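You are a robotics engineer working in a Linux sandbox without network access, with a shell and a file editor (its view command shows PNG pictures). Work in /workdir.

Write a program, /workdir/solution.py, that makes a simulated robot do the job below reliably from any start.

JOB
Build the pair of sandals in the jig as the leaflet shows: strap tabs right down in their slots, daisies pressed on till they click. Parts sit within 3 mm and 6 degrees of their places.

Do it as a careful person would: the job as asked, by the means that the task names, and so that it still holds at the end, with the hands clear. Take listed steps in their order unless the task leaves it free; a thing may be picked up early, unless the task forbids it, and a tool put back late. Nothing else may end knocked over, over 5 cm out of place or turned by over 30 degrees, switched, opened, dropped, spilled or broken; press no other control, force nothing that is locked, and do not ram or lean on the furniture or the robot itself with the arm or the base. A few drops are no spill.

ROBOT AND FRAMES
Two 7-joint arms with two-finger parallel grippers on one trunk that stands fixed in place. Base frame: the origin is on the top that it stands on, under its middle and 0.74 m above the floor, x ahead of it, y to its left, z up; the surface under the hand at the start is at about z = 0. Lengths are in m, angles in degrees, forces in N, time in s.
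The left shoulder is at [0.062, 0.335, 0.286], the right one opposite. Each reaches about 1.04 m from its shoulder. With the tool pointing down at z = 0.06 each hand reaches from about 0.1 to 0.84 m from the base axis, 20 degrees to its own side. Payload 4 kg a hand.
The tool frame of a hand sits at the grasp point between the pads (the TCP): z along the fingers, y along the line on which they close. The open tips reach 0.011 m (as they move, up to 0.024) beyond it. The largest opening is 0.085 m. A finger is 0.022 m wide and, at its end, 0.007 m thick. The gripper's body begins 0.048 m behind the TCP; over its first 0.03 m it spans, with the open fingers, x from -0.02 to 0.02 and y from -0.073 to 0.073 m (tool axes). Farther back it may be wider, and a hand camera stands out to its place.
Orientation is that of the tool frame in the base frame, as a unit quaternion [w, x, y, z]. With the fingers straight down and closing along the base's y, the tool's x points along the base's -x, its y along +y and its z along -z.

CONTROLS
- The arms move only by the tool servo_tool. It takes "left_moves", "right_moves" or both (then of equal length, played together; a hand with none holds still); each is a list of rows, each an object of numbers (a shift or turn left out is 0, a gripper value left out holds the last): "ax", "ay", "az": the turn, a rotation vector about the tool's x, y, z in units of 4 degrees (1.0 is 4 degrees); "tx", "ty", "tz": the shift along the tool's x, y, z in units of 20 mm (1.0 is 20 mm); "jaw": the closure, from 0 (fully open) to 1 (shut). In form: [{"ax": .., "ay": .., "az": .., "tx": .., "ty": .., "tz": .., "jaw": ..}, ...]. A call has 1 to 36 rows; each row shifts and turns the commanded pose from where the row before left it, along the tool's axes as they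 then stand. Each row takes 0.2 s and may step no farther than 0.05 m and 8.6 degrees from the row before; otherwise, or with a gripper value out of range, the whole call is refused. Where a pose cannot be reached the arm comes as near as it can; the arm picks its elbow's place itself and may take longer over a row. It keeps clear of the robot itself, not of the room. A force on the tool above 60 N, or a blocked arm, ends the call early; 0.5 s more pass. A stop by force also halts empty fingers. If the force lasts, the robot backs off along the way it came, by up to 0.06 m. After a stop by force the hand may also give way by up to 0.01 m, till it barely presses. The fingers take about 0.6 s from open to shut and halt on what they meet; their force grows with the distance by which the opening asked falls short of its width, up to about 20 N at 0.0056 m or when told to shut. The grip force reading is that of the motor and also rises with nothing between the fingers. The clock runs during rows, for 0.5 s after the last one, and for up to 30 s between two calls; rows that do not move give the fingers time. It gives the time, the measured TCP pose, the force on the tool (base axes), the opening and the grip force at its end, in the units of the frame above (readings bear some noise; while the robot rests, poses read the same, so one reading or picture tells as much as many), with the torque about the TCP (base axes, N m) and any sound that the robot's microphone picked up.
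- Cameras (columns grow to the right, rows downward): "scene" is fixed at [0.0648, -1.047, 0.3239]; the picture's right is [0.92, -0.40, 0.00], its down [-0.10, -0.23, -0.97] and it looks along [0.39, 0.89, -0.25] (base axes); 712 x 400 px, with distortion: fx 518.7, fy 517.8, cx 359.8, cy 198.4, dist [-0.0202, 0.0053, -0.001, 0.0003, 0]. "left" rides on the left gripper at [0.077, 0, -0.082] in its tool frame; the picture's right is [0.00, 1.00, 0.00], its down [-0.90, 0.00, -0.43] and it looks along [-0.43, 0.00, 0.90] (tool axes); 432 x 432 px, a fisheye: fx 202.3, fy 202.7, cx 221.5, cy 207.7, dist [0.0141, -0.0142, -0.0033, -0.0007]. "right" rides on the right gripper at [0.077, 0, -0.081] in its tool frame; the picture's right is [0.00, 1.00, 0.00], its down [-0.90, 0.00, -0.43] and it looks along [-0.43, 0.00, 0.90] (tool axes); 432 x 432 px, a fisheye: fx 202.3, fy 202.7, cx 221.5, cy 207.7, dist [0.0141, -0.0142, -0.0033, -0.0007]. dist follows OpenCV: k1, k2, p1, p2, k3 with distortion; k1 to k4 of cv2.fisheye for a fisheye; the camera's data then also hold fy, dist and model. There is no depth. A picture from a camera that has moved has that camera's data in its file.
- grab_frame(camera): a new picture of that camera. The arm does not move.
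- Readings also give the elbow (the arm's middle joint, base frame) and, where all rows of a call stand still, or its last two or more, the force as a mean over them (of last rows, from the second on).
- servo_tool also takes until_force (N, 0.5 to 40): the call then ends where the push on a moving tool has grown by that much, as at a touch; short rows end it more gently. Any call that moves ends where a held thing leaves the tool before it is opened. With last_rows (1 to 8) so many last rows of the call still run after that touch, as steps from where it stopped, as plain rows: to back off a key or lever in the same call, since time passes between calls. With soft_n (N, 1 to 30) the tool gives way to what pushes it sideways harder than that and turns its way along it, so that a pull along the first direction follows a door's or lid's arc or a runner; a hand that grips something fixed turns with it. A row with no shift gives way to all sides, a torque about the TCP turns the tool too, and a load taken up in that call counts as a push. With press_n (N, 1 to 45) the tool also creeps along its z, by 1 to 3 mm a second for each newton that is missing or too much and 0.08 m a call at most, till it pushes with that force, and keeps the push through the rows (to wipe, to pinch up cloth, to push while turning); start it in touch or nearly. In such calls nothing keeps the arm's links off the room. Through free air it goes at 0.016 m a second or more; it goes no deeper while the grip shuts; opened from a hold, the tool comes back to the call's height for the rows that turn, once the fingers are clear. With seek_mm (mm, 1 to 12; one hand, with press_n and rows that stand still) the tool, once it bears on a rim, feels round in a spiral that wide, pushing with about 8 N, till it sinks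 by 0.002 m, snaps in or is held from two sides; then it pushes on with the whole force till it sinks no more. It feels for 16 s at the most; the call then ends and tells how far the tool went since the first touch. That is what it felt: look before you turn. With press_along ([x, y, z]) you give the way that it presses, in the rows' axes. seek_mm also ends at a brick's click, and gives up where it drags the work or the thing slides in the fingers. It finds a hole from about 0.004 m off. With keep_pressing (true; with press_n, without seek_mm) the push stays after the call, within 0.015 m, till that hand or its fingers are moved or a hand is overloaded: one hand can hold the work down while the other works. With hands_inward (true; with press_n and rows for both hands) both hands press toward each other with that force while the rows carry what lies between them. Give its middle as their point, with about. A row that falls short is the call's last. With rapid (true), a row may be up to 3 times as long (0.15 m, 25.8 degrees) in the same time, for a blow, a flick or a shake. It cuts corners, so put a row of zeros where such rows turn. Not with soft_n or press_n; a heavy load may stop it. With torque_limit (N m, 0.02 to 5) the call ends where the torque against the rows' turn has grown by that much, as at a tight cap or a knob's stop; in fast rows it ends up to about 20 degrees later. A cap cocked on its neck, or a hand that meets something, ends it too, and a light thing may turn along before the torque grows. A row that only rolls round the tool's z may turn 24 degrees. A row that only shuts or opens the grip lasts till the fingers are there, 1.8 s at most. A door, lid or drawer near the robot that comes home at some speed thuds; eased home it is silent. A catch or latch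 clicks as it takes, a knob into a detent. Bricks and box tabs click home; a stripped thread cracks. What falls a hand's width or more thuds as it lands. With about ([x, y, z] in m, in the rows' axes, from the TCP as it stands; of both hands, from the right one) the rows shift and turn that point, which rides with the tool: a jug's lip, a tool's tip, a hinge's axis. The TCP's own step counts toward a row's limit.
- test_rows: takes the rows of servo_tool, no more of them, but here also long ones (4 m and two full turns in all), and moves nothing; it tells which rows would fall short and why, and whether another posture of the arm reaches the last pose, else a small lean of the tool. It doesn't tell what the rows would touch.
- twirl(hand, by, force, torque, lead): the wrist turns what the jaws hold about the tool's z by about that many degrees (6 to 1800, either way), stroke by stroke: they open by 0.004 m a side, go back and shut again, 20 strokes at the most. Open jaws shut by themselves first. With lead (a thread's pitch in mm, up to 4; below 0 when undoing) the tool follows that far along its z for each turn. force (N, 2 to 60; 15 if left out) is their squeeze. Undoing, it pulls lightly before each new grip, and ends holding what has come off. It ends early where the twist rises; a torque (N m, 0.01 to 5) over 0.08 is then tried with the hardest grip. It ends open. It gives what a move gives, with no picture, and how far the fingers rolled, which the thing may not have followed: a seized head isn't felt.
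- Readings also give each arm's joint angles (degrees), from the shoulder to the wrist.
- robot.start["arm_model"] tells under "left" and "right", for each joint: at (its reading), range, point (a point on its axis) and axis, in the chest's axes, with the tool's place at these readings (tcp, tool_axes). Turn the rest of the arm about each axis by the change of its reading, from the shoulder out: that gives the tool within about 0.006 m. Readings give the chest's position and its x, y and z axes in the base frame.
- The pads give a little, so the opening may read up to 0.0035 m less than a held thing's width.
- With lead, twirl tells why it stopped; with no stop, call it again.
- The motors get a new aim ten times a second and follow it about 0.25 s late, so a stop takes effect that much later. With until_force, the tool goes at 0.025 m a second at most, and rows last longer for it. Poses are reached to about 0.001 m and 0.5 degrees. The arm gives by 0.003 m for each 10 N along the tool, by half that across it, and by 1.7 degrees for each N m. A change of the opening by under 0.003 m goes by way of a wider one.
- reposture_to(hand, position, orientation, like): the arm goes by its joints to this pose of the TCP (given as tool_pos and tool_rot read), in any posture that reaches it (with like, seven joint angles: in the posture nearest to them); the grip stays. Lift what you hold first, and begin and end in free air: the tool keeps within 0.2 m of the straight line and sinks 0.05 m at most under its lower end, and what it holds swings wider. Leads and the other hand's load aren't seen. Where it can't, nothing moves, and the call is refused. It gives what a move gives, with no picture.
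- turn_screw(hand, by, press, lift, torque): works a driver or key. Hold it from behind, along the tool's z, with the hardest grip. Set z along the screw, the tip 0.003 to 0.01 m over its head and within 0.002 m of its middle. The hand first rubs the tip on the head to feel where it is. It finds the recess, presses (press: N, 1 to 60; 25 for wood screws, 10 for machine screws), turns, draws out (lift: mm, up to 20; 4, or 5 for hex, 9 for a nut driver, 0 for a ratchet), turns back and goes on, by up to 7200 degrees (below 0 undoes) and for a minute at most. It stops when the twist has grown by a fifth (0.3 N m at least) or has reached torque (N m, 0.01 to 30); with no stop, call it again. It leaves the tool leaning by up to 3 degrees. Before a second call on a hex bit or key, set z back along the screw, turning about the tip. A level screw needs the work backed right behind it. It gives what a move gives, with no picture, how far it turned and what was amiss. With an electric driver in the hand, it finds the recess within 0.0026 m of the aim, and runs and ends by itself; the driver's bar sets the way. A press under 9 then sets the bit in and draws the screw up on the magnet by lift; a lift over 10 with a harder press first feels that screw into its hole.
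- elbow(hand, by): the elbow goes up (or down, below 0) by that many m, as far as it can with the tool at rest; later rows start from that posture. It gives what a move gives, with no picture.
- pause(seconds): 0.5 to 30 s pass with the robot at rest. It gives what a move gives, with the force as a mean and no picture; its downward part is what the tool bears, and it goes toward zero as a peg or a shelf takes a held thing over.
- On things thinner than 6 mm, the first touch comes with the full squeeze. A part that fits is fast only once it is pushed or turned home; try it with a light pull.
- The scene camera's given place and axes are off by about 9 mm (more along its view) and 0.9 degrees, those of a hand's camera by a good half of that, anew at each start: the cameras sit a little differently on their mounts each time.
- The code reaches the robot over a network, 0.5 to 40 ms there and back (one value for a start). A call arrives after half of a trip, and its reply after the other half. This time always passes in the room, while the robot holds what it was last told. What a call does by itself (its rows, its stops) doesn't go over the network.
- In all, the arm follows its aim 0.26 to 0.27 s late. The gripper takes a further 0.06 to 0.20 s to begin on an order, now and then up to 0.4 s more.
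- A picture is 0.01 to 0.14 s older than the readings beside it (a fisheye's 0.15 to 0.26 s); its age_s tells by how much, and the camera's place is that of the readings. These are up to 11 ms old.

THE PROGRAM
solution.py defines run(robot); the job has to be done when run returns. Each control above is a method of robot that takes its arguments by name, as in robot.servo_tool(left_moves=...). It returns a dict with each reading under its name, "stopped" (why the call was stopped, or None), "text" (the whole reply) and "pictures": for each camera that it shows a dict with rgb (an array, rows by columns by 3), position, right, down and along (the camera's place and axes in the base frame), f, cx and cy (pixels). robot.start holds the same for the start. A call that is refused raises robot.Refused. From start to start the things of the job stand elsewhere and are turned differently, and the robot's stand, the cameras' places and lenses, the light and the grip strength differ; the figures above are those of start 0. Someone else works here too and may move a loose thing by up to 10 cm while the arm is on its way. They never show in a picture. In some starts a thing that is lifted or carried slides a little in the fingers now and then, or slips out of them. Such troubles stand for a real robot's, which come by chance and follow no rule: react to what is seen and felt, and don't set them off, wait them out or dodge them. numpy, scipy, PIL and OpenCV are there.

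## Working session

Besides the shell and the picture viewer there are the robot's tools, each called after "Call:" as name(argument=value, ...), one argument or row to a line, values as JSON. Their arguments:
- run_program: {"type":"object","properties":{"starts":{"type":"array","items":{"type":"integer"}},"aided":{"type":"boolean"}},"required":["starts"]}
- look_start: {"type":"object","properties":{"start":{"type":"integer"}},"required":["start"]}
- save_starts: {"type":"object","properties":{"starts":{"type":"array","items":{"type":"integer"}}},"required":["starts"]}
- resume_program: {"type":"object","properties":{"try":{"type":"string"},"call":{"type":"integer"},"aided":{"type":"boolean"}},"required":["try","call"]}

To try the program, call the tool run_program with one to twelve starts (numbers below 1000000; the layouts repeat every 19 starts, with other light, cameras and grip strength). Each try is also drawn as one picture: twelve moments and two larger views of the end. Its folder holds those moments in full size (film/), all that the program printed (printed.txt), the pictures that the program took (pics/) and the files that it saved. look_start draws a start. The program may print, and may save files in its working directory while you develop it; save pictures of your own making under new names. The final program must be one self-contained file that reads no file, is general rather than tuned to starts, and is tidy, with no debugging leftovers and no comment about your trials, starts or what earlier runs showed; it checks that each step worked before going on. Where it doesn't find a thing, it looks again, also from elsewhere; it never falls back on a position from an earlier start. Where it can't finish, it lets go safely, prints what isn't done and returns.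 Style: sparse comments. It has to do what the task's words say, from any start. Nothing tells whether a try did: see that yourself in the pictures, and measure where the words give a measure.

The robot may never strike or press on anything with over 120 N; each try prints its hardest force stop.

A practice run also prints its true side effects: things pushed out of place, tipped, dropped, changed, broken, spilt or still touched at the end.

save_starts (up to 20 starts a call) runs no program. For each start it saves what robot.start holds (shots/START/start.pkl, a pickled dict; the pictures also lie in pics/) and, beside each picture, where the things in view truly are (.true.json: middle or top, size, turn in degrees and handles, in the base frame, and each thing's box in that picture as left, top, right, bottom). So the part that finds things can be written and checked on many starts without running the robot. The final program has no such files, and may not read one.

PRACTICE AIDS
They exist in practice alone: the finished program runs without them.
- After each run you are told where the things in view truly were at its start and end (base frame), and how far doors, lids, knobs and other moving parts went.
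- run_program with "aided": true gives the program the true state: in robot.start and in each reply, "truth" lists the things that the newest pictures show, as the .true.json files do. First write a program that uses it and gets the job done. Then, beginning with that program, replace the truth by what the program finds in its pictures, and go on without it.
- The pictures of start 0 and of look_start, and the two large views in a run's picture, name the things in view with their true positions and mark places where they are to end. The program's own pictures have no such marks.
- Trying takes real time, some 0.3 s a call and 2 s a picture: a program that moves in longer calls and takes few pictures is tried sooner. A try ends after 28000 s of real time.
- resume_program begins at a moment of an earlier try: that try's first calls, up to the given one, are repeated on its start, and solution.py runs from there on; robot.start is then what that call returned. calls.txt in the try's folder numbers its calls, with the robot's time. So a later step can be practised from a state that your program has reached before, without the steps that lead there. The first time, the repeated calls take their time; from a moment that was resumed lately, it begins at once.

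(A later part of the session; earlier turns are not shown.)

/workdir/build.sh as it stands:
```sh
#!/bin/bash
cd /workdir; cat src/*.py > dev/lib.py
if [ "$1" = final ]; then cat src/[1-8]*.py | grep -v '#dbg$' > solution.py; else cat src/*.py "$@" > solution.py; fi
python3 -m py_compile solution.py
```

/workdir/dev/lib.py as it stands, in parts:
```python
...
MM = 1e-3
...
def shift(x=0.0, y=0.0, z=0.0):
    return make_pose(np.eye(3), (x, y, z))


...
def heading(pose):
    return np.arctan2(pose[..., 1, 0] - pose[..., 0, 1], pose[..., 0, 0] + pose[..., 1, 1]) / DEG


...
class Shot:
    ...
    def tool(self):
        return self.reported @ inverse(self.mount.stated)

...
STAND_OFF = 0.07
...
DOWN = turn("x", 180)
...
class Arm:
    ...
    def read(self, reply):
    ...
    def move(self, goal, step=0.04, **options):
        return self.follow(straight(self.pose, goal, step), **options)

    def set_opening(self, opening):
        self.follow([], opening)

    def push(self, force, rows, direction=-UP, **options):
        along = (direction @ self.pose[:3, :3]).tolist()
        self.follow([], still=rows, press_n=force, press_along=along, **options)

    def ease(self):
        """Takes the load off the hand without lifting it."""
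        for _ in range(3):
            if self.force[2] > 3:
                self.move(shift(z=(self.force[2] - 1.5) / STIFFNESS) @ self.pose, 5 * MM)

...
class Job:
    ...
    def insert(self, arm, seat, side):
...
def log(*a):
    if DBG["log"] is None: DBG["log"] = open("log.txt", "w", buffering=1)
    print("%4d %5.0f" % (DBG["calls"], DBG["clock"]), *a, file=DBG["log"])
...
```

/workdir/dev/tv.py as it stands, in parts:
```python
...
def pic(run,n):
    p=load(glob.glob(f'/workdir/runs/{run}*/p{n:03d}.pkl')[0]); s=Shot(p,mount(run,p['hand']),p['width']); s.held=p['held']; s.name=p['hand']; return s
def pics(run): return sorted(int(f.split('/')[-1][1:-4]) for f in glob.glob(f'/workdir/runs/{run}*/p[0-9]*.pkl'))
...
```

```bash
cd /workdir && cat src/20_vision.py; ./I 018 | head -80
```

```text
# ---------------------------------------------------------------- pictures

# Ranges of redness, yellowness and lightness, logarithmic and relative to the grey board.
MATERIALS = {
    "print": ((-0.3, 0.08), (-0.8, -0.14), (-1.3, 0.4)),
    "board": ((-0.1, 0.1), (-0.12, 0.12), (-0.5, 0.2)),
    "plate": ((-0.1, 0.13), (-0.14, 0.12), (0.08, 2)),
    "wood": ((-0.12, 0.15), (0.2, 0.9), (-1, 0.5)),
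    "sole": ((-0.06, 0.2), (-0.12, 0.2), (-4, -0.4)),
    "cork": ((-0.04, 0.22), (0.26, 1.0), (-0.9, 0.4)),
    "footbed": ((-0.1, 0.12), (-0.06, 0.24), (0.03, 2)),
    "strap": ((0.25, 4), (-0.5, 0.6), (-4, 2)),
    "toe strap": ((0.6, 4), (-0.5, 0.6), (-4, -0.2)),
    "instep strap": ((0.28, 0.78), (-0.5, 0.3), (-4, 2)),
    "petal": ((-0.1, 0.14), (-0.12, 0.2), (0, 2)),
    "yolk": ((-1.5, -0.07), (0.33, 4), (-1.8, 2)),
}
SOFTNESS = np.array([0.05, 0.06, 0.25])
CAMERA = make_pose(np.array([[0, -0.9027, -0.4303], [1, 0, 0], [0, -0.4303, 0.9027]]),
                   (0.077, 0, -0.0815))


def likeness(tones, material):
    low, high = np.transpose(MATERIALS[material])
    inside = np.minimum(tones - low, high - tones) / SOFTNESS
    return np.clip(0.5 + inside, 0, 1).prod(-1)


def sample(image, pixels, interpolation=cv2.INTER_LINEAR):
    return cv2.remap(image, np.ascontiguousarray(pixels, np.float32), None, interpolation)


def reported_pose(picture):
    axes = np.transpose([picture["right"], picture["down"], picture["along"]])
    return make_pose(Rotation.from_matrix(axes).as_matrix(), picture["position"])


def grey_of(pixels):
    """The logarithmic colour of the board, from pixels that also show warmer things."""
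    logs = np.log(np.vstack([part.reshape(-1, 3) for part in pixels]) + 6)
    logs = logs[logs[:, 1] > np.median(logs[:, 1]) - 0.5]
    order = np.argsort(logs[:, 0] - logs[:, 2])
    return np.median(logs[order[len(order) // 5:len(order) // 2]], 0)


class Mount:
    """A hand camera's stated pose in the tool frame, the error of that, and its colour cast."""

    def __init__(self, picture, tool_position):
        axes = Rotation.from_matrix(CAMERA[:3, :3]).as_matrix()
        camera = reported_pose(picture)
        self.stated = make_pose(axes, (camera[:3, 3] - tool_position) @ camera[:3, :3] @ axes.T)
        self.error = np.eye(4)
        self.grey = None


class Shot:
    """A picture from a hand's fisheye camera."""

    def __init__(self, picture, mount, opening):
        self.rgb = np.asarray(picture["rgb"], np.float32)
        self.focal = np.array([picture["f"], picture["fy"]])
        self.centre = np.array([picture["cx"], picture["cy"]])
        self.bend = np.r_[picture["dist"][::-1], 1]
        self.mount, self.opening, self.reported = mount, opening, reported_pose(picture)

    @property
    def tool(self):
        return self.reported @ inverse(self.mount.stated)

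    @property
    def pose(self):
        return self.reported @ self.mount.error

    @property
    def eye(self):
        return self.pose[:3, 3]

    def taken_from(self, tool):
        other = copy(self)
        other.reported = tool @ self.mount.stated
        return other

    def middle_colours(self):
        x, y = self.centre.astype(int)
        return self.rgb[y - 140:y + 20, x - 150:x + 150]

    def colours(self, points):
        return sample(self.rgb, self.project(points)[None])[0][self.shows(points)]

    def project(self, points, pose=None):
        local = transform(inverse(self.pose if pose is None else pose), points)
        off_axis = np.linalg.norm(local[..., :2], axis=-1) + 1e-12
        angle = np.minimum(np.arctan2(off_axis, local[..., 2]), 1.3)
        scale = angle * np.polyval(self.bend, angle ** 2) / off_axis
        return local[..., :2] * scale[..., None] * self.focal + self.centre

    def rays(self, pixels):
        flat = (pixels - self.centre) / self.focal
        bent = angle = np.linalg.norm(flat, axis=-1, keepdims=True) + 1e-12
        for _ in range(5):
            angle = bent / np.polyval(self.bend, np.minimum(angle, 1.3) ** 2)
        local = np.concatenate([flat / bent * np.sin(angle), np.cos(angle)], -1)
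        return local @ self.pose[:3, :3].T

    def tones(self, rgb):
        red, green, blue = np.moveaxis(np.log(np.maximum(rgb, 0) + 6) - self.mount.grey, -1, 0)
        glare = np.clip(rgb[..., 1] - 235, 0, 20) / 200
        return np.stack([red - green + 0.65 * (blue - green), green - blue, green + glare], -1)

    def shows(self, points, things=()):
        """Which points are in the picture and hidden neither by the hand nor by the things."""
        pixels = self.project(points)
        seen = np.linalg.norm((pixels - self.centre) / self.focal, axis=1) < 1.04
        seen &= ((pixels > 4) & (pixels < np.array(self.rgb.shape[1::-1]) - 5)).all(1)
        for body in hand_things(self.tool, self.opening)[:2]:
            seen[seen] = ~body.blocks(self.eye, points[seen])
        for thing in things:
            ends = points[seen] + 3 * MM * unit(self.eye - points[seen])
            seen[seen] = ~thing.blocks(self.eye, ends)
        return seen


# ---------------------------------------------------------------- fitting shapes to edges

def visible_edges(shot, shape, edges, pose, others):
    """The edge points that this picture should show, their pixels and outward normals."""
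    eye = transform(inverse(pose), shot.eye)
    sight = unit(eye - edges.rows[:, 0])
    first, second = (sight * edges.rows[:, 2]).sum(1), (sight * edges.rows[:, 3]).sum(1)
    keep = first * second < 0 if edges.style == "silhouette" else first > 0.25
    points, tangents, face, flank = np.moveaxis(edges.rows[keep], 1, 0)
    outward = unit(np.cross(tangents, sight[keep]))
    guide = face + flank if edges.style == "silhouette" else flank
    outward *= np.sign((outward * guide).sum(1))[:, None]
    pixel = np.linalg.norm(eye - points, axis=1, keepdims=True) / shot.focal[0]
    keep = np.ones(len(points), bool)
    for margin in (-3, 3):
        way = outward if edges.style == "silhouette" else flank
        keep[keep] = shot.shows(transform(pose, (points + margin * pixel * way)[keep]), others)
    if edges.style == "silhouette":
        for margin in (0.3, 2.5):
            beside = (points + margin * pixel * outward)[keep]
            keep[keep] = ~shape.blocks(eye, eye + 4 * (beside - eye))
    points, tangents, outward = points[keep], tangents[keep], outward[keep]
    pixels = shot.project(transform(pose, points))
    normals = unit(shot.project(transform(pose, points + 1e-4 * tangents)) - pixels)[:, ::-1] * (1, -1)
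    beside = shot.project(transform(pose, points + 1e-4 * outward)) - pixels
    return points, pixels, normals * np.sign((normals * beside).sum(1))[:, None]


def find_edges(shot, edges, pixels, normals, reach):
    """Offsets along the normals to the most fitting step in the picture, and which are sound."""
    steps = np.arange(-reach - 3, reach + 3.01, 0.5)
    rgb = sample(shot.rgb, pixels[:, None] + normals[:, None] * steps[:, None], cv2.INTER_CUBIC)
    tones = shot.tones(ndimage.gaussian_filter1d(rgb, 0.8, axis=1))
    alike = likeness(tones, edges.material)
    inner, outer = np.roll(alike, 3, 1), np.roll(alike, -4, 1)
    slope = np.gradient(tones, 0.5, axis=1)
    if edges.style == "hole":
        strength = -slope[..., 2] * 0.5
    elif edges.material == "strap":
        strength = -slope[..., 0] * 2
    elif edges.material == "yolk":
        strength = -slope[..., 1]
    elif edges.material in ("sole", "print"):
        strength = slope[..., 2] + np.abs(slope[..., 1])
    else:
        strength = np.linalg.norm(slope * (2, 1.5, 1), axis=2)
    strength = np.maximum(strength, 0)
    score = strength / (strength + 0.12) * (0.1 + 0.9 * inner) * (1 - 0.6 * outer)
    score *= 1 - 0.4 * (steps / (reach + 1)) ** 2
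    peak = (strength >= np.roll(strength, 1, 1)) & (strength >= np.roll(strength, -1, 1))
    score *= peak & (np.abs(steps) <= reach)
    rows, best = np.arange(len(pixels)), score.argmax(1).clip(6, len(steps) - 7)

    # Blur mixes light, not pixel values, so the exact place is taken in linear light.
    light = (np.maximum(rgb, 0) / 255) ** 2.2
    contrast = light[rows, best + 4] - light[rows, best - 4]
    rise = ndimage.gaussian_filter1d((light * contrast[:, None]).sum(2), 1.3, axis=1, order=1)
    top = best - 2 + rise[rows[:, None], best[:, None] + np.arange(-2, 3)].argmax(1)
    a, b, c = rise[rows, top - 1], rise[rows, top], rise[rows, top + 1]
    fraction = np.clip(0.5 * (a - c) / np.minimum(a - 2 * b + c, -1e-12), -0.5, 0.5)
    return steps[top] + 0.5 * fraction, score[rows, best] > 0.12


def match_edges(shot, shape, pose, reach, others=()):
    """Model points with the pixels and normals of their edges, and how many were looked for."""
    matches, expected = [np.zeros((0, 7))], 0
    for edges in shape.edges:
        points, pixels, normals = visible_edges(shot, shape, edges, pose, others)
        if len(points):
            offsets, sound = find_edges(shot, edges, pixels, normals, reach)
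            matches.append(np.c_[points, pixels + normals * offsets[:, None], normals][sound])
            expected += len(points)
    return np.vstack(matches), expected


def misses(shot, matches, pose, camera=None):
    pixels = shot.project(transform(pose, matches[:, :3]), camera)
    return ((pixels - matches[:, 3:5]) * matches[:, 5:]).sum(1)


def leeway(across, up, tilt, yaw):
    """How far a pose may plausibly be off, from mm and degrees."""
    return np.array([across * MM, across * MM, up * MM, tilt * DEG, tilt * DEG, yaw * DEG])


LOOSE = leeway(30, 10, 15, 30)
LYING = leeway(30, 0.02, 0.01, 30)


class Fit:
    """Draws a shape onto its edges in the pictures; quality is the share of them that agree.

    The spread is in base axes about the shape's middle, or in the given frame.
    """

    def __init__(self, shape, shots, guess, spread=LOOSE, reaches=(6, 3, 2), others=(), frame=None):
        frame = shift(*transform(guess, shape.middle)) if frame is None else frame
        local = inverse(frame) @ guess
        self.pose, change = guess, np.zeros(6)

        def posed(change):
            return frame @ make_pose(rotation_matrix(change[3:]), change[:3]) @ local

        def errors(change):
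            pose = posed(change)
            return np.concatenate([misses(shot, matches, pose) for shot, (matches, _) in zip(shots, found)])

        for reach in reaches:
            found = [match_edges(shot, shape, self.pose, reach, others) for shot in shots]
            for scale in (0.6, 0.4, 0.25, 0.2):
                miss = errors(change)
                slope = np.transpose([errors(change + 1e-5 * d) - miss for d in np.eye(6)]) / 1e-5
                weighted = slope.T / (1 + (miss / (scale * reach)) ** 2) / reach
                change -= np.linalg.solve(weighted @ slope + np.diag(spread ** -2),
                                          weighted @ miss + change * spread ** -2)
            self.pose = posed(change)
        self.count = sum(expected for _, expected in found)
        self.quality = np.exp(-errors(change) ** 2).sum() / max(self.count, 30)


def calibrate(mount, shots, jig):
    """Finds how the camera sits on the hand from several views of the jig's footprints."""
    shape, values = shape_of("jig"), np.zeros(9)
    spread = np.r_[leeway(8, 8, 1, 1), 0.05, 0.05, 0.5]

    def poses(values):
        return nudged(np.eye(4), values), nudged(jig, np.r_[values[6:8], 0, 0, 0, values[8]])

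    def errors(values):
        error, pose = poses(values)
        return np.concatenate([misses(shot, matches, pose, shot.reported @ error)
                               for shot, (matches, _) in zip(shots, found)] + [values / spread])

    for reach in (24, 12, 5, 2.5, 2):
        found = [match_edges(shot, shape, poses(values)[1], reach) for shot in shots]
        values = least_squares(errors, values, loss="cauchy", f_scale=reach / 6, x_scale=MM).x
        mount.error = poses(values)[0]
    quality = np.exp(-errors(values) ** 2).sum() / max(sum(n for _, n in found), 300)
    return poses(values)[1], quality
## /workdir/runs/018_start80

sole1 (0.9 -2.1 -0.6) (0.9 -2.2 -0.8) -> 0.2 -0.2 0.2 q0.87 
sole-1 (-0. 1.3 -0.9) (0.1 1.6 -1.1) -> 0.3 1.1 -0.8 q0.88 
cork1 (0.6 -1.1 -0.3) (0.6 -1.2 -0.3) -> 0.2 0.1 0.3 q0.87 
cork-1 (-0.5 0.7 -0.4) (-0.5 0.8 -0.5) -> -0.2 -0.3 -0.5 q0.87 
footbed1 (1.2 -1.5 -0.5) (1.2 -1.5 -0.6) -> -0.5 0.2 0.1 q0.93 
footbed-1 (-0.3 1.1 2.) (-0.3 0.9 -0.6) -> 0.1 -0.2 -0.8 q0.91 
toe1 (1.1 -0.9 0.1) (1.3 -1.1 0.) -> -0.1 0.6 0.2 q0.85 
toe-1 (-0.2 2. -0.4) (0.3 2.1 -0.6) -> -0.2 1.6 -0.1 q0.91 
instep1 (1.2 -0.5 -0.5) (1.4 -0.6 -0.6) -> 0.5 0.2 -0.2 q0.86 
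instep-1 (0.4 1.8 -0.5) (0.5 1.9 -0.5) -> -0. 1.3 -0.1 q0.89 
daisy1 -> -0. -0.2 0.3 q0.68 
daisy-1 -> 1.2 0.3 -0.1 q0.69 -> -0.4 0.1 0.3 q0.82 -> 0.4 0.5 -0.3 q0.86 -> -0.3 0.1 0.1 q0.63 -> -0. 1. 0.4 q0.79 -> -0.1 1.2 -0.4 q0.83 -> 0.1 0.1 0.2 q0.69 
## /workdir/runs/018_start82

sole1 (0.4 0.4 -0.6) (0.5 0.2 -0.6) -> 0.4 0.1 -0.5 q0.89 
sole-1 (0.4 -0.6 -0.2) (0.5 -0.6 -0.2) -> 0.3 -0.3 0. q0.88 
cork1 (0.4 -0. 18.3) (0.6 0.8 0.2) -> 0.1 1.2 -0.2 q0.88 
cork-1 (0.4 -0.8 0.3) (0.4 -0.6 0.3) -> 0.3 -0.2 -0.3 q0.86 
footbed1 (0.2 0.6 -0.1) (0.2 0.4 -0.1) -> 0.2 0.2 0.2 q0.76 
footbed-1 (0.1 -0.7 0.2) (0.2 -0.7 0.2) -> 0.4 -0.8 -0.5 q0.90 
toe1 (0. 1.1 0.6) (1. 0. -0.) -> -0.8 -0.3 0.3 q0.77 
toe-1 (0.9 -0.5 0.4) (1.1 -0.5 0.2) -> 0.4 0. 0.7 q0.87 
instep1 (0.6 0.9 -0.4) (0.7 0.6 -0.5) -> 0.3 0.1 -0.6 q0.79 
instep-1 (1.3 0.2 0.5) (1.4 0.2 0.4) -> 0.6 -0.6 0. q0.85 
daisy1 (-0. -0.4 4.2) (0.3 -0.9 4.1) (0.6 -1.7 4.1) (0.9 -2.4 3.8) RETRY 
## /workdir/runs/018_start95

sole1 (-0.1 -0.5 0.2) (-0. -0.5 0.1) -> -0.3 0. -0.5 q0.91 
sole-1 (-1.1 -1. -0.2) (-1. -1. -0.2) -> -0.8 -0.6 -0.6 q0.82 
cork1 (1.3 -0.6 0.6) (1.2 -0.7 0.6) -> 0.6 -0.6 0.4 q0.87 
cork-1 (-1.1 -0.1 0.1) (-1.1 -0. 0.2) -> -0.8 -0.5 -0.1 q0.87 
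footbed1 (-0.2 0.5 0.1) (-0.1 0.6 0.1) -> 0.6 0.8 0.2 q0.89 
footbed-1 (-0.7 0.3 0.4) (-0.7 0.3 0.4) -> 0. 0.4 0.1 q0.93 
toe1 (1.9 0. 0.9) (1.9 -0.2 0.6) -> 0.5 -0.6 0.4 q0.87 
toe-1 (-0.8 0. 0.9) (-0.6 0.1 0.8) -> -0.3 -0. 0.4 q0.86 
instep1 (1. -0.3 0.1) (1.2 -0.6 -0.2) -> 0.1 -0.3 -0. q0.83 
instep-1 (-0.5 -0.5 0.8) (-0.6 -0.6 0.7) -> -0.4 -0.8 -0.2 q0.83 
daisy1 (1.1 -1.2 3.7) (1.3 -1.7 3.6) (1.8 -2.4 3.5) (2.5 -4.5 0.3) RETRY (0.5 -1.7 -0.8) (0.8 -2. -1.) -> -0.4 -1.1 -0.1 q0.65 
daisy-1 (-0.8 0.4 3.6) (-0.8 0.5 3.5) (-0.2 0.8 3.2) -> -0.2 0.8 0.4 q0.74 -> -1.2 -1.4 0.7 q0.80 -> -0.3 -0.6 0. q0.82 -> -0.1 0.2 0.7 q0.69 -> -1.2 1.4 0.4 q0.79 -> -1.3 0.5 -0.2 q0.80 -> 0. -0.4 0.6 q0.67 
## /workdir/runs/018_start96

sole1 (-0.8 -0.8 -0.5) (-0.7 -0.8 -0.6) -> -0.3 -0.4 -0.7 q0.91 
sole-1 (1.4 -0.6 -0.6) (1.4 -0.4 -0.7) -> 0.7 -0.6 -0.3 q0.85 
cork1 (-0.9 -0.4 0.) (-0.8 -0.4 -0.) -> 0. 0.4 -0.2 q0.86 
cork-1 (1.5 1.1 2.6) (1.5 1.2 -0.1) -> -0.1 0.4 -0. q0.87 
footbed1 (0. -0.2 0.2) (0. -0.3 0.1) -> -0.2 -0.5 0.4 q0.93 
footbed-1 (1.8 0.3 -0.2) (1.9 0.4 -0.2) -> 0.6 -0.1 -0.4 q0.91 
toe1 (-0.8 -1.1 0.5) (-0.6 -1.3 0.4) -> -0.1 -0.9 0.4 q0.85 
toe-1 (1.4 0.9 0.4) (1.7 1.1 0.2) -> -0.1 -0.6 0.3 q0.87 
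instep1 (-0.3 -1. 0.6) (-0.2 -1.3 0.3) -> 0. -0.6 -0.2 q0.84 
instep-1 (1. 0.8 0.) (1.1 0.9 -0.1) -> -0.4 1. 0. q0.86 
daisy1 -> -0. 0.3 0.7 q0.69 
daisy-1 -> 0.4 0.2 -0. q0.72 -> -0.4 -1. 0.6 q0.80 -> 0.1 -0.6 0.2 q0.77 -> -0.1 0.2 0.5 q0.69 -> 0.2 -0.3 0.4 q0.79 -> -0.4 0.4 -0.2 q0.80 -> -0. -0.2 0.2 q0.65 
## /workdir/runs/018_start97

sole1 (-0.7 0.4 0.) (-0.6 0.5 -0.2) -> -0.3 -1. -1.3 q0.83 
sole-1 (0.1 1.3 1.9) (-0.2 1.3 1.6) -> 0.3 0.7 -0.1 q0.90 
cork1 (0.9 -1.8 0.1) (1. -1.9 0.1) -> 0.8 0.7 0.2 q0.84 
cork-1 (-0.6 0.3 -0.2) (-0.6 0.5 -0.2) -> 0.2 -0.2 -0.2 q0.88 
footbed1 (0.1 0.8 -0.1) (0.2 0.6 -0.) -> 0.1 0.2 -0. q0.91 
footbed-1 (-0.4 0.1 2.2) (-0.4 -0.8 0.) -> -0.8 -1.3 0. q0.87 
toe1 (1. -0.8 0.8) (1.2 -1.2 0.6) -> -0.9 0.6 -0.3 q0.80 
toe-1 (-0.4 0.5 0.5) (-0.3 0.7 0.4) -> 0.6 -0.2 0.7 q0.88 
instep1 (0.4 -1. 0.) (0.5 -1.2 0.) -> -0.8 0.5 -0.8 q0.81 
instep-1 (-0.4 1.1 0.7) (-0.4 1.1 0.5) -> 0.2 0.4 -0.3 q0.82 
daisy1 (-0.1 -1.5 2.9) (0.3 -2. 2.5) (0.9 -2.6 2.4) (1.8 -5.1 -0.5) RETRY (-0.3 -2.4 2.6) (0.4 -3.7 -0.5) -> -0.4 -0.8 0.8 q0.66 
daisy-1 -> 0.5 1.1 0.7 q0.71 -> -1.1 0.2 0.1 q0.71 -> -0.8 0.5 -0.4 q0.82 -> -0.2 0.6 -0.1 q0.70 -> 0.8 0.7 0.4 q0.83 -> -0. 0.2 -0.7 q0.82 -> 0. -0. 0.4 q0.67 
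## /workdir/runs/018_start98

sole1 (-0.1 -0.7 -0.3) (0.1 -0.8 -0.3) -> -0.2 0.4 -0.7 q0.88 
sole-1 (2.1 1.1 -0.2) (2.1 1.3 -0.5) -> 1.7 0.9 -0.3 q0.87 
cork1 (-0.3 -1.7 0.) (-0.2 -1.8 -0.) -> -0.1 -0.5 -0.2 q0.86 
cork-1 (0.7 0.8 -0.1) (0.8 0.8 -0.1) -> -0.4 0.3 0.1 q0.88 
footbed1 (0.8 -0.9 0.3) (1. -1. 0.2) -> 0.8 0.3 -0.4 q0.90 
footbed-1 (0.5 -0.4 0.1) (0.6 -0.3 0.) -> -0.5 -0.4 0.3 q0.88 
toe1 (-0.5 -1.2 0.8) (0. -1.5 0.6) -> -0.4 -0.5 0.4 q0.88 
toe-1 (1.8 1.2 0.5) (1.9 1.3 0.4) -> 1.1 0.7 0.4 q0.88 
instep1 (0.2 -0.7 -0.3) (0.3 -0.9 -0.4) -> 0.4 0.3 -0. q0.89 
```

```bash
cd /workdir && cat dev/tv.py dev/sheet.py dev/resume.py dev/ed.py; grep -h -E " base " runs/018_*/log.txt | awk '{k=$4; if ($5=="strap") k=$4" "$5; print k, $NF}' | sort | awk '{a[$1]=a[$1]" "$NF} END{for(k in a) print k, a[k]}'; grep -E " base footbed" runs/018_*/log.txt | awk '$NF<0.56' | cut -c1-200
```

```text
import sys,pickle,time,glob;sys.path.insert(0,'/workdir/dev')
from lib import *
import lib
from vis import load,grid
np.set_printoptions(precision=2,suppress=True,linewidth=170)
def mounts(start): return {h:Mount(start['pictures'][h],np.array(start[h+'_tool_pos'])) for h in SIDES}
def show(T): return '[%.1f %.1f %.1f] yaw %.1f lean %.1f'%(*T[:3,3]*1000,heading(T),lean(T))
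def overlay(shot,shape,pose,k=3,size=None,others=(),reach=2):
    im=cv2.resize(shot.rgb[...,::-1].astype(np.uint8),None,fx=k,fy=k,interpolation=cv2.INTER_CUBIC)
    for e in shape.edges:
        P,px,n=visible_edges(shot,shape,e,pose,others)
        if not len(P): continue
        off,ok=find_edges(shot,e,px,n,reach)
        for p,o,g in zip(px,off,ok):
            cv2.circle(im,tuple(int(round(v*8)) for v in (p+0.5)*k-0.5),6,(0,255,0) if g and abs(o)<0.7 else (0,255,255) if g else (255,0,0),-1,cv2.LINE_AA,3)
    if size:
        c=shot.project(transform(pose,shape.middle))*k; im=cv2.getRectSubPix(im,size,tuple(float(round(v)) for v in c))
    return im
def closeups():
    S={}
    for run,st,n,x0 in (('004_start0',0,8,[0.289,-0.11]),('005_start4',4,4,[0.339,-0.01])):
        M=mounts(load(f'/workdir/shots/{st}/start.pkl'))
        for f in glob.glob(f'/workdir/runs/{run}/*.pkl'):
            p=load(f); S[st,f.split('/')[-1][:-4]]=Shot(p,M[p['hand']],p['width'])
        for h in SIDES:
            T,q=calibrate(M[h],[S[st,f'jig_{h}{i}'] for i in range(n)],shift(*x0,0.0092))
            print(h,show(T),'%.2f'%q,difference(M[h].error,np.eye(4))*1000,M[h].stated[:3,3]*1000)
    return S
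def truth(st):
    import json
    out={}
    for f in sorted(glob.glob(f'/workdir/shots/{st%19}/pics/*.true.json')):
        T=json.load(open(f)); T=T['things'] if isinstance(T,dict) else T
        for t in T: out[t['name'],tuple(t['centre'])]=t
    return list(out.values())
def survey(st):
    d=f'/workdir/runs/007_start{st}/'; s0=load(d+'start.pkl'); M=mounts(s0); S={}
    for f in glob.glob(d+'*[0-9].pkl'):
        p=load(f); S[f.split('/')[-1][:-4]]=Shot(p,M[p['hand']],p['width'])
    for h in SIDES: S['start_'+h]=Shot(s0['pictures'][h],M[h],0.085)
    return M,S
def versus(thing,T):
    key={'cork':'cork','sole':'sole'}.get(thing.kind,thing.kind); side={1:'left',-1:'right',0:''}[thing.side]
    c=[t for t in T if key in t['name'] and side in t['name']]
    t=min(c,key=lambda t:np.linalg.norm(t['centre']-thing.middle)); d=(thing.middle-t['centre'])*1e3
    return '%s%+d q%.2f d=%.0f,%.0f,%.0f lean %.0f/%d'%(thing.kind[:4],thing.side,thing.quality,*d,lean(thing.pose),t['tilt'])
def state(run,n=9999):
    fs=[f for f in glob.glob(f'/workdir/runs/{run}*/s[0-9]*.pkl')]; fs.sort(key=lambda f:int(f.split('/')[-1][1:-4]))
    return load(([f for f in fs if int(f.split('/')[-1][1:-4])<=n] or fs[:1])[-1])
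_M={}
def mount(run,h):
    if (run,h) not in _M:
        S=state(run,0); m=_M[run,h]=Mount.__new__(Mount); m.arm_error=np.eye(4); m.grey=None; vars(m).update(S['arms'][SIDES[h]]['mount'])
        if m.grey is None:
            ring=transform(S['jig'][1],at_height(along_outline(1.2*shape_of('jig').prisms[0].outline,.005)[0],0))
            m.grey=grey_of([s.colours(ring) for s in [s for s in (pic(run,n) for n in pics(run) if 9<n<45) if s.name==h][:4]])
    return _M[run,h]
def pic(run,n):
    p=load(glob.glob(f'/workdir/runs/{run}*/p{n:03d}.pkl')[0]); s=Shot(p,mount(run,p['hand']),p['width']); s.held=p['held']; s.name=p['hand']; return s
def pics(run): return sorted(int(f.split('/')[-1][1:-4]) for f in glob.glob(f'/workdir/runs/{run}*/p[0-9]*.pkl'))
def job(run,n):
    j=load_state(None,state(run,n))
    for a in j.arms.values(): a.mount=mount(run,a.name)
    return j
lib.log=lambda *a:print(*a); lib.draw=lambda *a:None
import sys,glob,cv2,numpy as np
from vis import grid
run=glob.glob(f'/workdir/runs/{sys.argv[1]}*')[0]; lo,hi=int(sys.argv[2]),int(sys.argv[3]); k=int(sys.argv[4]) if len(sys.argv)>4 else 240
fs=[f for f in sorted(glob.glob(run+'/d*.jpg')) if lo<=int(f.split('/')[-1][1:].split('_')[0])<=hi]
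cv2.imwrite('/workdir/v/a.png',grid([cv2.resize(cv2.imread(f),(k,k),interpolation=cv2.INTER_AREA) for f in fs],min(len(fs),max(4,1600//k))))
# python3 dev/resume.py RUN CALL [extra.py] : build solution.py that goes on from a saved state
import sys,glob,pickle,subprocess,numpy as np
S=pickle.load(open(glob.glob(f'/workdir/runs/{sys.argv[1]}*/s{int(sys.argv[2]):03d}.pkl')[0],'rb'))
np.set_printoptions(precision=12,threshold=10000)
code='\nfrom numpy import array, float32\nSTATE = %r\nJob0 = Job\ndef _init(self, robot): vars(self).update(vars(load_state(robot, STATE)))\nJob.__init__ = _init\nJob.prepare = lambda self: None\n'%S
if len(sys.argv)>3: code+=open(sys.argv[3]).read()
open('/tmp/resume.py','w').write(code); subprocess.run(['/workdir/build.sh','/tmp/resume.py'])
import glob
def sub(n,a,b):
    f=glob.glob(f'/workdir/src/{n}*.py')[0]; s=open(f).read(); assert s.count(a)==1,(s.count(a),a); open(f,'w').write(s.replace(a,b))
def between(n,a,b,new):
    f=glob.glob(f'/workdir/src/{n}*.py')[0]; s=open(f).read(); i=s.index(a); j=s.index(b,i+1) if b else len(s); open(f,'w').write(s[:i]+new+s[j:])
footbed  0.34 0.50 0.61 0.64 0.65 0.70 0.70 0.70 0.73 0.73 0.73 0.75 0.76 0.77 0.80 0.80 0.81 0.81 0.81 0.81 0.82 0.82 0.83 0.88 0.89
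print  0.92 0.94 0.95 0.96 0.96 0.96 0.96 0.96 0.96 0.97 0.97 0.97 0.98
cork  0.79 0.84 0.88 0.89 0.89 0.89 0.89 0.89 0.89 0.89 0.91 0.92
toe  0.10 0.10 0.11 0.14 0.16 0.80 0.80 0.80 0.81 0.81 0.81 0.82 0.83 0.83 0.84 0.85 0.86 0.87
sole  0.75 0.79 0.82 0.83 0.84 0.84 0.85 0.87 0.88 0.88 0.89 0.89
runs/018_start82/log.txt: 342   544 base footbed [340.4 -153.6 45.2] yaw 0.3 lean 0.0 d [ 0.3 -0.1 -0.   0.   0.  -0. ] q 0.50
runs/018_start95/log.txt: 395   579 base footbed [283.5 -55.4 45.2] yaw 0.5 lean 0.0 d [-5.7 -0.7 -0.  -0.   0.   0.2] q 0.34
```

```bash
cd /workdir && cat > dev/pre.py <<'E'
import sys,glob,re,numpy as np
np.set_printoptions(precision=1,suppress=True,linewidth=200,sign=' ',floatmode='fixed')
V=lambda s:np.array(s.split(),float)
A=[]
for run in sorted(sum([glob.glob(f'/workdir/runs/{a}*') for a in sys.argv[1:]],[])):
    L=open(run+'/log.txt').read().split('\n'); mv=[]
    print(run)
    for i,l in enumerate(L):
        if '=====' in l: kind=l.split('=====')[1]
        m=re.search(r'\. (left|right) .*err \S+ \S+ \[(.*?)\] F \[(.*?)\]',l)
        if m: mv.append((m[1],V(m[2]),V(m[3]),l))
        m=re.search(r'   at \[(.*?)\]',l)
        if m and "'press_n': 5" in mv[-1][3]:
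            at=V(m[1])[:3]; e=[at+x[1]-mv[-1][1] for x in mv[-4:]]
            print('%-16s'%kind,mv[-1][0][0],*e,'F',mv[-1][2]); A.append([x[:2]*(1,1 if mv[-1][0]=='left' else -1) for x in e])
A=np.array(A); print(A.mean(0).round(2).tolist()); print(A.std(0).round(2).tolist())
E
python3 dev/pre.py 018
```

```text
/workdir/runs/018_start80
 sole 1          l [ 2.0 -2.3 19.8] [ 1.6 -2.1 13.6] [ 1.0 -1.9 10.4] [ 0.9 -2.1 -0.6] F [ 0.3  1.7  5.1]
 sole -1         r [-0.3  0.8 20.8] [-0.2  1.3 15.4] [-0.5  1.3 10.3] [ 0.0  1.3 -0.9] F [-0.8 -1.6  4.7]
 cork 1          l [ 1.8 -2.9 32.3] [ 1.6 -2.6 26.6] [ 0.6 -0.7 22.6] [ 0.6 -1.1 -0.3] F [-1.2  0.5  4.0]
 cork -1         r [-0.1 -1.0 30.7] [ 0.0 -1.0 25.0] [-1.0  0.2 22.8] [-0.5  0.7 -0.4] F [-1.1 -0.5  2.8]
 footbed 1       l [ 0.0 -1.9 16.0] [-0.3 -1.7 10.6] [ 1.3 -1.2  6.6] [ 1.2 -1.5 -0.5] F [-0.1  0.5  4.7]
 footbed -1      r [-0.8  2.2 13.8] [-0.4  2.9  8.0] [ 0.6  0.5  6.4] [-0.3  1.1  2.0] F [-2.5  0.7  3.0]
 toe strap 1     l [ 2.0 -1.7 26.6] [ 2.2 -1.3 19.7] [ 1.1 -1.0 16.2] [ 1.1 -0.9  0.1] F [-1.1  0.3  4.7]
 toe strap -1    r [-0.3  1.7 25.4] [  0.2   1.4  18.8] [-0.3  1.8 17.6] [-0.2  2.0 -0.4] F [-0.6 -0.9  4.9]
 instep strap 1  l [  0.6   0.0  25.7] [ 0.8 -0.5 19.1] [ 1.2 -0.6 16.8] [ 1.2 -0.5 -0.5] F [-0.7  1.0  6.0]
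 instep strap -1 r [-0.9 -1.7 25.4] [-1.0 -1.8 19.5] [  0.2   2.1  17.5] [ 0.4  1.8 -0.5] F [-1.7 -0.7  5.5]
/workdir/runs/018_start82
 sole 1          l [-0.5  1.3 18.9] [-0.7  0.9 11.8] [  0.5   0.7  10.4] [ 0.4  0.4 -0.6] F [-0.5  1.5  3.9]
 sole -1         r [ 2.0 -0.4 19.4] [ 1.5 -0.3 14.7] [-0.0 -0.7 11.4] [ 0.4 -0.6 -0.2] F [-0.5 -0.4  4.7]
 cork 1          r [ 0.6 -0.1 31.8] [ 0.5 -0.7 25.9] [  0.6   0.2  23.2] [  0.4   0.0  18.3] F [-1.1 -1.0  5.8]
 cork -1         r [  0.1   0.0  31.8] [  0.7   0.4  27.1] [ 0.9 -0.6 23.0] [ 0.4 -0.8  0.3] F [-0.6 -1.5  1.9]
 footbed 1       l [  0.3   0.2  17.2] [-0.6  0.5 10.5] [-0.1  1.3  7.6] [ 0.2  0.6 -0.1] F [-1.5  1.2  3.9]
 footbed -1      r [ 0.3 -1.3 16.8] [ 0.1 -1.4 11.6] [ 1.0 -0.6  6.9] [ 0.1 -0.7  0.2] F [-2.0  1.2  6.3]
 toe strap 1     l [  0.6   1.6  26.1] [  0.5   1.1  19.8] [-0.4  1.5 16.1] [ 0.0  1.1  0.6] F [-1.4  0.1  5.7]
 toe strap -1    r [ 1.1 -1.1 26.0] [ 1.0 -0.9 20.8] [ 0.4 -0.5 18.6] [ 0.9 -0.5  0.4] F [-0.9 -1.1  6.0]
 instep strap 1  l [  0.4   0.8  25.7] [  0.3   0.5  19.3] [  0.1   0.5  17.0] [ 0.6  0.9 -0.4] F [-1.1  0.8  5.9]
 instep strap -1 r [  1.1   0.2  26.4] [  0.6   0.2  21.5] [  0.8   0.0  16.8] [ 1.3  0.2  0.5] F [-0.2 -0.4  5.6]
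 daisy 1         l [-0.3  1.0 16.9] [  0.1   0.7  10.2] [-0.1 -0.7  8.0] [ 0.0 -0.4  4.2] F [-0.1 -0.3  6.0]
/workdir/runs/018_start95
 sole 1          l [ 0.4 -2.3 16.6] [ 0.9 -1.9 10.1] [  0.2   0.0  11.7] [-0.1 -0.5  0.2] F [-0.5  0.5  5.1]
 sole -1         r [-1.2 -2.2 21.4] [-0.9 -2.1 17.0] [-1.2 -0.7  9.7] [-1.1 -1.0 -0.2] F [ 0.1  0.4  2.6]
 cork 1          l [ 3.6 -0.5 34.5] [ 3.1 -0.2 27.9] [ 1.0 -0.7 23.0] [ 1.3 -0.6  0.6] F [-0.1  2.4  6.2]
 cork -1         r [-0.8  1.2 31.4] [-0.6  1.9 26.0] [-1.0 -0.4 22.6] [-1.1 -0.1  0.1] F [-0.2  0.0  2.5]
 footbed 1       r [  1.4   3.3  14.4] [ 1.7  3.4  9.2] [-1.0  0.4  6.5] [-0.2  0.5  0.1] F [ 0.6 -1.1  6.6]
 footbed -1      r [-1.4  0.1 19.1] [-1.3  0.3 14.1] [-1.0 -0.1  6.9] [-0.7  0.3  0.4] F [ 0.1  0.6  7.0]
 toe strap 1     l [  1.2   0.7  27.4] [  1.2   0.7  21.0] [  1.7   0.6  16.8] [ 1.9  0.0  0.9] F [-0.7  0.5  2.7]
 toe strap -1    r [-3.5 -2.2 26.5] [-2.9 -3.0 21.0] [-1.5 -0.2 16.6] [-0.8  0.0  0.9] F [-0.7 -1.1  5.3]
 instep strap 1  l [  0.0   0.3  24.6] [-0.1  0.7 18.0] [  1.4   0.0  18.1] [ 1.0 -0.3  0.1] F [-1.7  0.7  4.9]
 instep strap -1 r [-2.5  0.6 25.3] [-2.4  0.8 21.2] [-1.0 -1.1 17.1] [-0.5 -0.5  0.8] F [ 0.6 -0.1  6.1]
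 daisy 1         l [ 2.2 -0.5 14.3] [ 1.7 -0.4  7.8] [ 0.6 -0.5  9.8] [ 1.1 -1.2  3.7] F [-0.7  0.8  5.3]
 daisy 1         l [ 0.5 -0.4 18.3] [  0.2   0.4  11.8] [-0.3 -1.4  8.4] [ 0.5 -1.7 -0.8] F [-0.1  0.1  5.7]
 daisy -1        r [-0.3  0.3 18.2] [-0.3  0.6 12.4] [-1.2  0.4  8.6] [-0.8  0.4  3.6] F [-0.4 -0.9  5.8]
/workdir/runs/018_start96
 sole 1          l [ 1.1 -0.9 19.9] [ 1.2 -0.8 13.0] [-1.3 -0.7 11.0] [-0.8 -0.8 -0.5] F [-0.2  0.8  4.0]
 sole -1         r [ 2.0 -1.8 21.7] [ 1.7 -1.8 16.0] [ 1.4 -0.8 10.0] [ 1.4 -0.6 -0.6] F [ 0.6 -0.2  5.2]
 cork 1          l [  0.3   1.6  33.0] [-0.4  1.4 27.2] [-0.7 -0.5 23.1] [-0.9 -0.4  0.0] F [-0.9  1.0  4.8]
 cork -1         r [  2.7   0.2  32.4] [  2.1   0.0  26.2] [  1.5   1.1  22.7] [ 1.5  1.1  2.6] F [-0.1  0.7 -0.4]
 footbed 1       l [-0.3  0.0 16.2] [-0.6  0.5 10.1] [-0.4  0.1  6.9] [ 0.0 -0.2  0.2] F [-0.4 -0.4  5.0]
 footbed -1      r [ 1.3 -0.2 16.6] [ 1.1 -0.4 10.2] [ 1.4 -0.0  6.8] [ 1.8  0.3 -0.2] F [-0.8 -0.3  5.6]
 toe strap 1     l [-1.2 -0.4 26.0] [-0.9  0.0 19.8] [-0.4 -1.4 17.5] [-0.8 -1.1  0.5] F [-1.1  0.6  4.0]
 toe strap -1    r [ 1.0 -0.2 25.6] [ 1.1 -0.3 19.4] [  1.2   0.0  16.6] [ 1.4  0.9  0.4] F [ 0.0  0.1  5.4]
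 instep strap 1  l [-2.3 -0.6 25.4] [-2.3 -0.6 20.1] [-0.6 -0.7 16.8] [-0.3 -1.0  0.6] F [ 0.2  0.8  5.3]
 instep strap -1 r [ 1.7 -1.1 25.3] [ 1.7 -1.0 19.1] [  1.2   0.4  16.7] [ 1.0  0.8  0.0] F [-1.3 -0.7  4.8]
/workdir/runs/018_start97
 sole 1          r [-2.2  2.0 19.3] [-2.0  2.4 13.4] [-0.9  0.0 11.6] [-0.7  0.4  0.0] F [-0.5 -0.7  4.4]
 sole -1         r [-1.6  0.4 20.3] [-2.0  0.6 15.8] [  0.6   1.5  11.5] [ 0.1  1.3  1.9] F [-0.5  0.3  2.4]
 cork 1          l [-2.1 -2.2 30.7] [-1.9 -2.6 24.3] [ 0.5 -1.5 24.2] [ 0.9 -1.8  0.1] F [ 0.1  0.6  4.5]
 cork -1         r [-1.0 -0.5 34.5] [-1.0 -0.4 29.3] [-0.9  0.4 23.4] [-0.6  0.3 -0.2] F [ 0.4 -0.1  1.2]
 footbed 1       l [-0.4  0.1 16.4] [ 0.3 -0.2 10.0] [-0.4  0.6  7.3] [ 0.1  0.8 -0.1] F [-1.8  0.0  5.8]
 footbed -1      l [  0.6   0.3  17.2] [  0.8   0.1  10.3] [-1.0 -0.3  8.0] [-0.4  0.1  2.2] F [ 0.2  3.1  4.5]
 toe strap 1     l [ 0.3 -1.4 25.8] [ 0.2 -1.1 19.2] [ 1.2 -0.4 16.8] [ 1.0 -0.8  0.8] F [-1.7  1.2  4.6]
 toe strap -1    r [-1.5 -1.0 25.2] [-1.5 -0.6 20.3] [-0.1  0.9 16.5] [-0.4  0.5  0.5] F [-1.0  0.7  5.4]
 instep strap 1  l [-0.5 -0.4 25.2] [-0.5 -0.3 18.4] [ 0.6 -0.9 17.4] [ 0.4 -1.0  0.0] F [ 0.4  0.2  4.5]
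 instep strap -1 r [  1.4   0.3  25.6] [  1.2   0.2  21.2] [-0.9  0.9 17.2] [-0.4  1.1  0.7] F [-0.3  0.2  5.3]
 daisy 1         l [ 0.5 -1.8 17.1] [ 0.5 -1.6 11.0] [-0.0 -0.9  7.7] [-0.1 -1.5  2.9] F [-0.3  0.0  3.9]
 daisy 1         l [ 1.4 -1.8 17.2] [ 1.8 -2.2 11.1] [-1.0 -1.5  8.8] [-0.3 -2.4  2.6] F [ 0.8 -1.5  4.3]
/workdir/runs/018_start98
 sole 1          l [-1.6 -0.3 19.7] [-2.1  0.0 13.6] [ 0.3 -0.3 11.1] [-0.1 -0.7 -0.3] F [-0.7  2.4  4.5]
 sole -1         r [  0.7   1.5  20.3] [-0.3  1.2 14.8] [  2.3   0.4  10.3] [ 2.1  1.1 -0.2] F [-0.2 -1.7  4.0]
 cork 1          l [-1.8 -2.0 33.4] [-2.2 -2.1 27.2] [ 0.2 -1.1 24.5] [-0.3 -1.7  0.0] F [-0.5  1.0  5.1]
 cork -1         r [  1.5   0.8  32.0] [  1.5   1.1  26.5] [  0.2   0.6  22.6] [ 0.7  0.8 -0.1] F [-0.2 -0.3  5.7]
 footbed 1       l [ 2.5 -2.1 16.4] [ 1.8 -2.0 10.4] [ 1.4 -0.4  7.0] [ 0.8 -0.9  0.3] F [-2.3 -0.3  3.9]
 footbed -1      r [ 2.8 -1.5 15.1] [ 3.0 -2.0 11.0] [ 0.7 -0.2  6.3] [ 0.5 -0.4  0.1] F [ 0.4  0.8  5.4]
 toe strap 1     l [-0.2 -0.2 23.7] [-0.1 -0.2 17.6] [ 0.1 -1.0 17.6] [-0.5 -1.2  0.8] F [-1.1 -0.3  4.3]
 toe strap -1    r [  0.5   1.1  25.8] [  0.5   1.1  19.3] [  0.9   1.0  16.9] [ 1.8  1.2  0.5] F [-1.6 -0.9  4.5]
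 instep strap 1  l [ 0.1 -2.1 32.1] [-0.1 -1.7 25.5] [-0.5 -0.3 17.5] [ 0.2 -0.7 -0.3] F [-0.6  1.0  7.6]
 instep strap -1 r [ 2.3 -1.2 24.1] [ 2.3 -1.3 18.7] [-1.3  1.4 16.5] [ 0.0  1.4  0.6] F [-0.3  0.7  4.7]
[[0.26, -0.3], [0.21, -0.29], [0.15, -0.38], [0.28, -0.57]]
[[1.43, 1.31], [1.35, 1.34], [0.91, 0.79], [0.8, 0.82]]
```

```bash
cd /workdir && cat > /tmp/c.py <<'E'
import sys,re;sys.path.insert(0,'/workdir/dev')
from tv import *
V=lambda s:np.array(s.split(),float)
for run in ('018_start80','018_start96','018_start95','018_start97'):
    L=open(glob.glob(f'/workdir/runs/{run}*/log.txt')[0]).read().split('\n'); P={}
    for l in L:
        m=re.search(r'^ *(\d+) .*\. (left|right) .*err \S+ \S+ \[(.*?)\] F',l)
        if m: P[int(m[1])]=(m[2],V(m[3]))
    D={'left':[],'right':[]}
    for n in pics(run):
        if n-1 in P:
            s=pic(run,n)
            if s.name==P[n-1][0]:
                d=P[n-1][1]-s.tool[:3,3]*1e3; D[s.name].append(np.r_[d,d@s.tool[:3,:3],heading(s.tool@DOWN),s.tool[:3,3]*1e3])
    for h in D:
        A=np.array(D[h]); print(run,h,len(A),A.mean(0)[:6],A.std(0)[:6])
    if run.endswith('80'): print(np.array(D['left'])[::3].round(1))
E
python3 /tmp/c.py
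```

```text
018_start80 left 63 [ 0.76 -0.83 -0.29  0.75  0.87  0.32] [0.38 0.35 0.22 0.33 0.3  0.19]
018_start80 right 58 [-0.38  0.65 -0.3  -0.21 -0.71  0.31] [0.22 0.25 0.18 0.29 0.22 0.17]
[[  0.7  -0.9  -0.3   0.5   1.    0.3   9.9 449.2 401.3 300.1]
 [  0.8  -1.1  -0.2   0.1   1.4   0.2  33.2 302.7 -33.5 107.9]
 [  0.9  -0.9  -0.3   0.9   0.9   0.3   0.1 521.2 350.4 309.7]
 [  0.6  -1.2  -0.3   1.2   0.6   0.3 -39.8 300.7 215.1 117.5]
 [  0.8  -1.   -0.4   0.8   1.    0.3   2.2 286.  -35.3  77.2]
 [  0.1  -1.2  -0.3   1.    0.8   0.3 -45.7 290.4 -13.  128.9]
 [  0.9  -0.5  -0.1   0.9   0.6   0.1   2.1 315.4 179.   99.2]
 [  0.7  -0.9  -0.2   0.7   0.9   0.2   1.7 310.9  49.4  76.9]
 [  1.   -1.   -0.7   0.5   1.4   0.7  25.1 380.2 481.1 120. ]
 [  0.7  -0.4  -0.3  -0.    0.8   0.3  60.6 349.5 454.9  53.2]
 [  1.3  -0.9  -0.4   1.    1.2   0.4  14.5 349.5  50.4 158.5]
 [  0.7  -1.3  -0.3   0.9   0.8   0.8 -28.8 593.7 288.5 102.1]
 [  0.5  -0.6  -0.8   0.2   0.6   0.9  80.7 396.5 360.4  55.7]
 [  1.2  -0.1  -0.3   0.1   1.2   0.3  80.  394.9 349.9 113. ]
 [  1.1  -1.   -0.2   1.1   1.    0.2   0.9 379.1  46.8  94.7]
 [  0.8  -1.3  -0.5   1.2   1.    0.5 -17.6 472.  197.2 111.3]
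 [  1.1  -0.9  -0.4   0.9   1.1   0.3   7.9 473.1 196.   83.4]
 [  1.   -0.8  -0.3   0.8   1.1   0.3  13.9 321.5  49.7 142.3]
 [  1.1  -1.    0.1   1.2   0.9   0.4  -8.6 559.4 155.7 146.7]
 [  0.4  -1.   -0.3   0.8   0.8   0.1 -22.2 352.4  59.1 146.9]
 [  0.2  -1.1  -0.2   1.1   0.2   0.2 -71.8 316.3  34.1 151.1]]
018_start96 left 74 [-0.65 -0.53 -0.08 -0.47  0.6   0.07] [0.27 0.29 0.18 0.37 0.35 0.2 ]
018_start96 right 58 [ 0.93  0.27 -0.07  1.06 -0.1   0.07] [0.35 0.44 0.2  0.26 0.29 0.14]
018_start95 left 69 [ 0.74  0.    0.25  0.65 -0.27 -0.23] [0.3  0.28 0.17 0.35 0.32 0.17]
018_start95 right 74 [-0.73 -0.19 -0.1  -0.75  0.13  0.12] [0.28 0.31 0.19 0.28 0.3  0.16]
018_start97 left 67 [ 0.31 -0.91  0.14  0.61  0.82 -0.1 ] [0.43 0.47 0.18 0.35 0.4  0.19]
018_start97 right 61 [-0.58  0.52  0.04 -0.53 -0.6  -0.  ] [0.3  0.29 0.17 0.29 0.25 0.16]
```

```bash
cd /workdir
cat > dev/x.py <<'E'
def run(robot):
    import os
    a = Arm.__new__(Arm); a.robot, a.name, a.side, a.clicked = robot, "left", 1, False
    a.read(robot.start)
    a.move(shift(*np.multiply(OFF, MM)) @ a.pose) if any(OFF) else None
    a.push(5, 8)
    if not a.clicked:
        a.push(14, 3, seek_mm=3)
    if not a.clicked:
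        a.push(20, 6)
    a.ease()
    a.set_opening(a.opening + 0.01)
    a.move(a.pose @ shift(z=-STAND_OFF), 0.02)
    robot.grab_frame(camera="left")
    print(open("log.txt").read())
OFF = (0, 0)
E
./build.sh dev/x.py; sed -n 515,519p runs/018_start82/calls.txt | cut -c1-150
```

```text
515 761.0 s servo_tool
516 761.0 s grab_frame
517 762.0 s servo_tool
518 764.1 s servo_tool
519 765.9 s servo_tool
```

Call:
resume_program(
  try="018_start82",
  call=517,
)

```text
start 82: the program ran to its end; ended at 770 s after 5 calls; force stops 0; side effects: none; picture: runs/019_start82/film.png
truly, at the start (base frame, m): sandal jig middle [0.336, -0.21, 0.019], turned -90.0 degrees; left rubber sole middle [0.344, 0.079, 0.023], turned -90.0 degrees; left cork platform middle [0.31, -0.028, 0.017], turned 93.0 degrees; left footbed middle [0.344, 0.231, 0.014], turned -76.0 degrees; toe strap middle [0.509, 0.13, 0.037], turned -90.0 degrees; instep strap middle [0.509, 0.01, 0.042], turned -90.0 degrees; right rubber sole middle [0.344, -0.394, 0.023], turned -90.0 degrees; right cork platform middle [0.251, -0.697, 0.013], turned -119.0 degrees; right footbed middle [0.286, -0.517, 0.014], turned -110.0 degrees; toe strap middle [0.572, -0.47, 0.026], turned 45.0 degrees; instep strap middle [0.472, -0.59, 0.04], turned 71.0 degrees; daisy middle [0.697, 0.079, 0.005], turned 150.0 degrees; daisy middle [0.509, -0.25, 0.014], turned -11.0 degrees; sandal leaflet middle [0.649, -0.208, 0.133], turned -91.0 degrees; sandal board middle [0.374, -0.21, 0.013], turned -90.0 degrees
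truly, at the end (base frame, m): sandal jig middle [0.336, -0.21, 0.019], turned -90.0 degrees; left rubber sole middle [0.34, -0.154, 0.035], turned -90.0 degrees; left cork platform middle [0.34, -0.154, 0.037], turned -90.0 degrees; left footbed middle [0.34, -0.154, 0.05], turned -90.0 degrees; toe strap middle [0.38, -0.153, 0.066], turned -90.0 degrees; instep strap middle [0.328, -0.149, 0.071], turned -90.0 degrees; right rubber sole middle [0.34, -0.266, 0.035], turned -90.0 degrees; right cork platform middle [0.34, -0.266, 0.037], turned -90.0 degrees; right footbed middle [0.34, -0.266, 0.05], turned -90.0 degrees; toe strap middle [0.38, -0.266, 0.066], turned 90.0 degrees; instep strap middle [0.328, -0.271, 0.071], turned 90.0 degrees; daisy middle [0.38, -0.153, 0.092], turned 80.0 degrees; daisy middle [0.509, -0.25, 0.014], turned -11.0 degrees; sandal board middle [0.374, -0.21, 0.013], turned -90.0 degrees; sandal leaflet middle [0.649, -0.208, 0.133], turned -91.0 degrees
   1   764    . left 8 {'press_n': 5} err 3.5 0.3 [ 383.4 -144.1  117.2] F [-0.2  0.3  5.6] J [  3  59 -55  97   1  27  77] w 28.0 
   2   767    . left 3 {'press_n': 14, 'seek_mm': 3} err 4.5 0.3 [ 384.2 -142.3  113.2] F [0.  0.7 1.8] J [  2  60 -55  97   2  27  78] w 28.0 the left tool went since the first touch: [0.0006, 0.0018, -0.0041] heard: snap stopped in row 3: it sank and bears again, or is held from two sides
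   3   768    . left 2  err 0.1 0.0 [ 384.1 -142.3  113.1] F [0.5 0.4 0.7] J [  2  60 -55  97   2  27  78] w 37.9 
   4   770    . left 6  err 0.3 0.0 [402.5 -96.2 162.1] F [ 0.  -0.8 -0.2] J [ -6  55 -59  97   1  35  79] w 37.9
```

```bash
cd /workdir; sed -i 's/^OFF = .*/OFF = (0, -1.0)/' dev/x.py && ./build.sh dev/x.py
```

```text
(no output)
```

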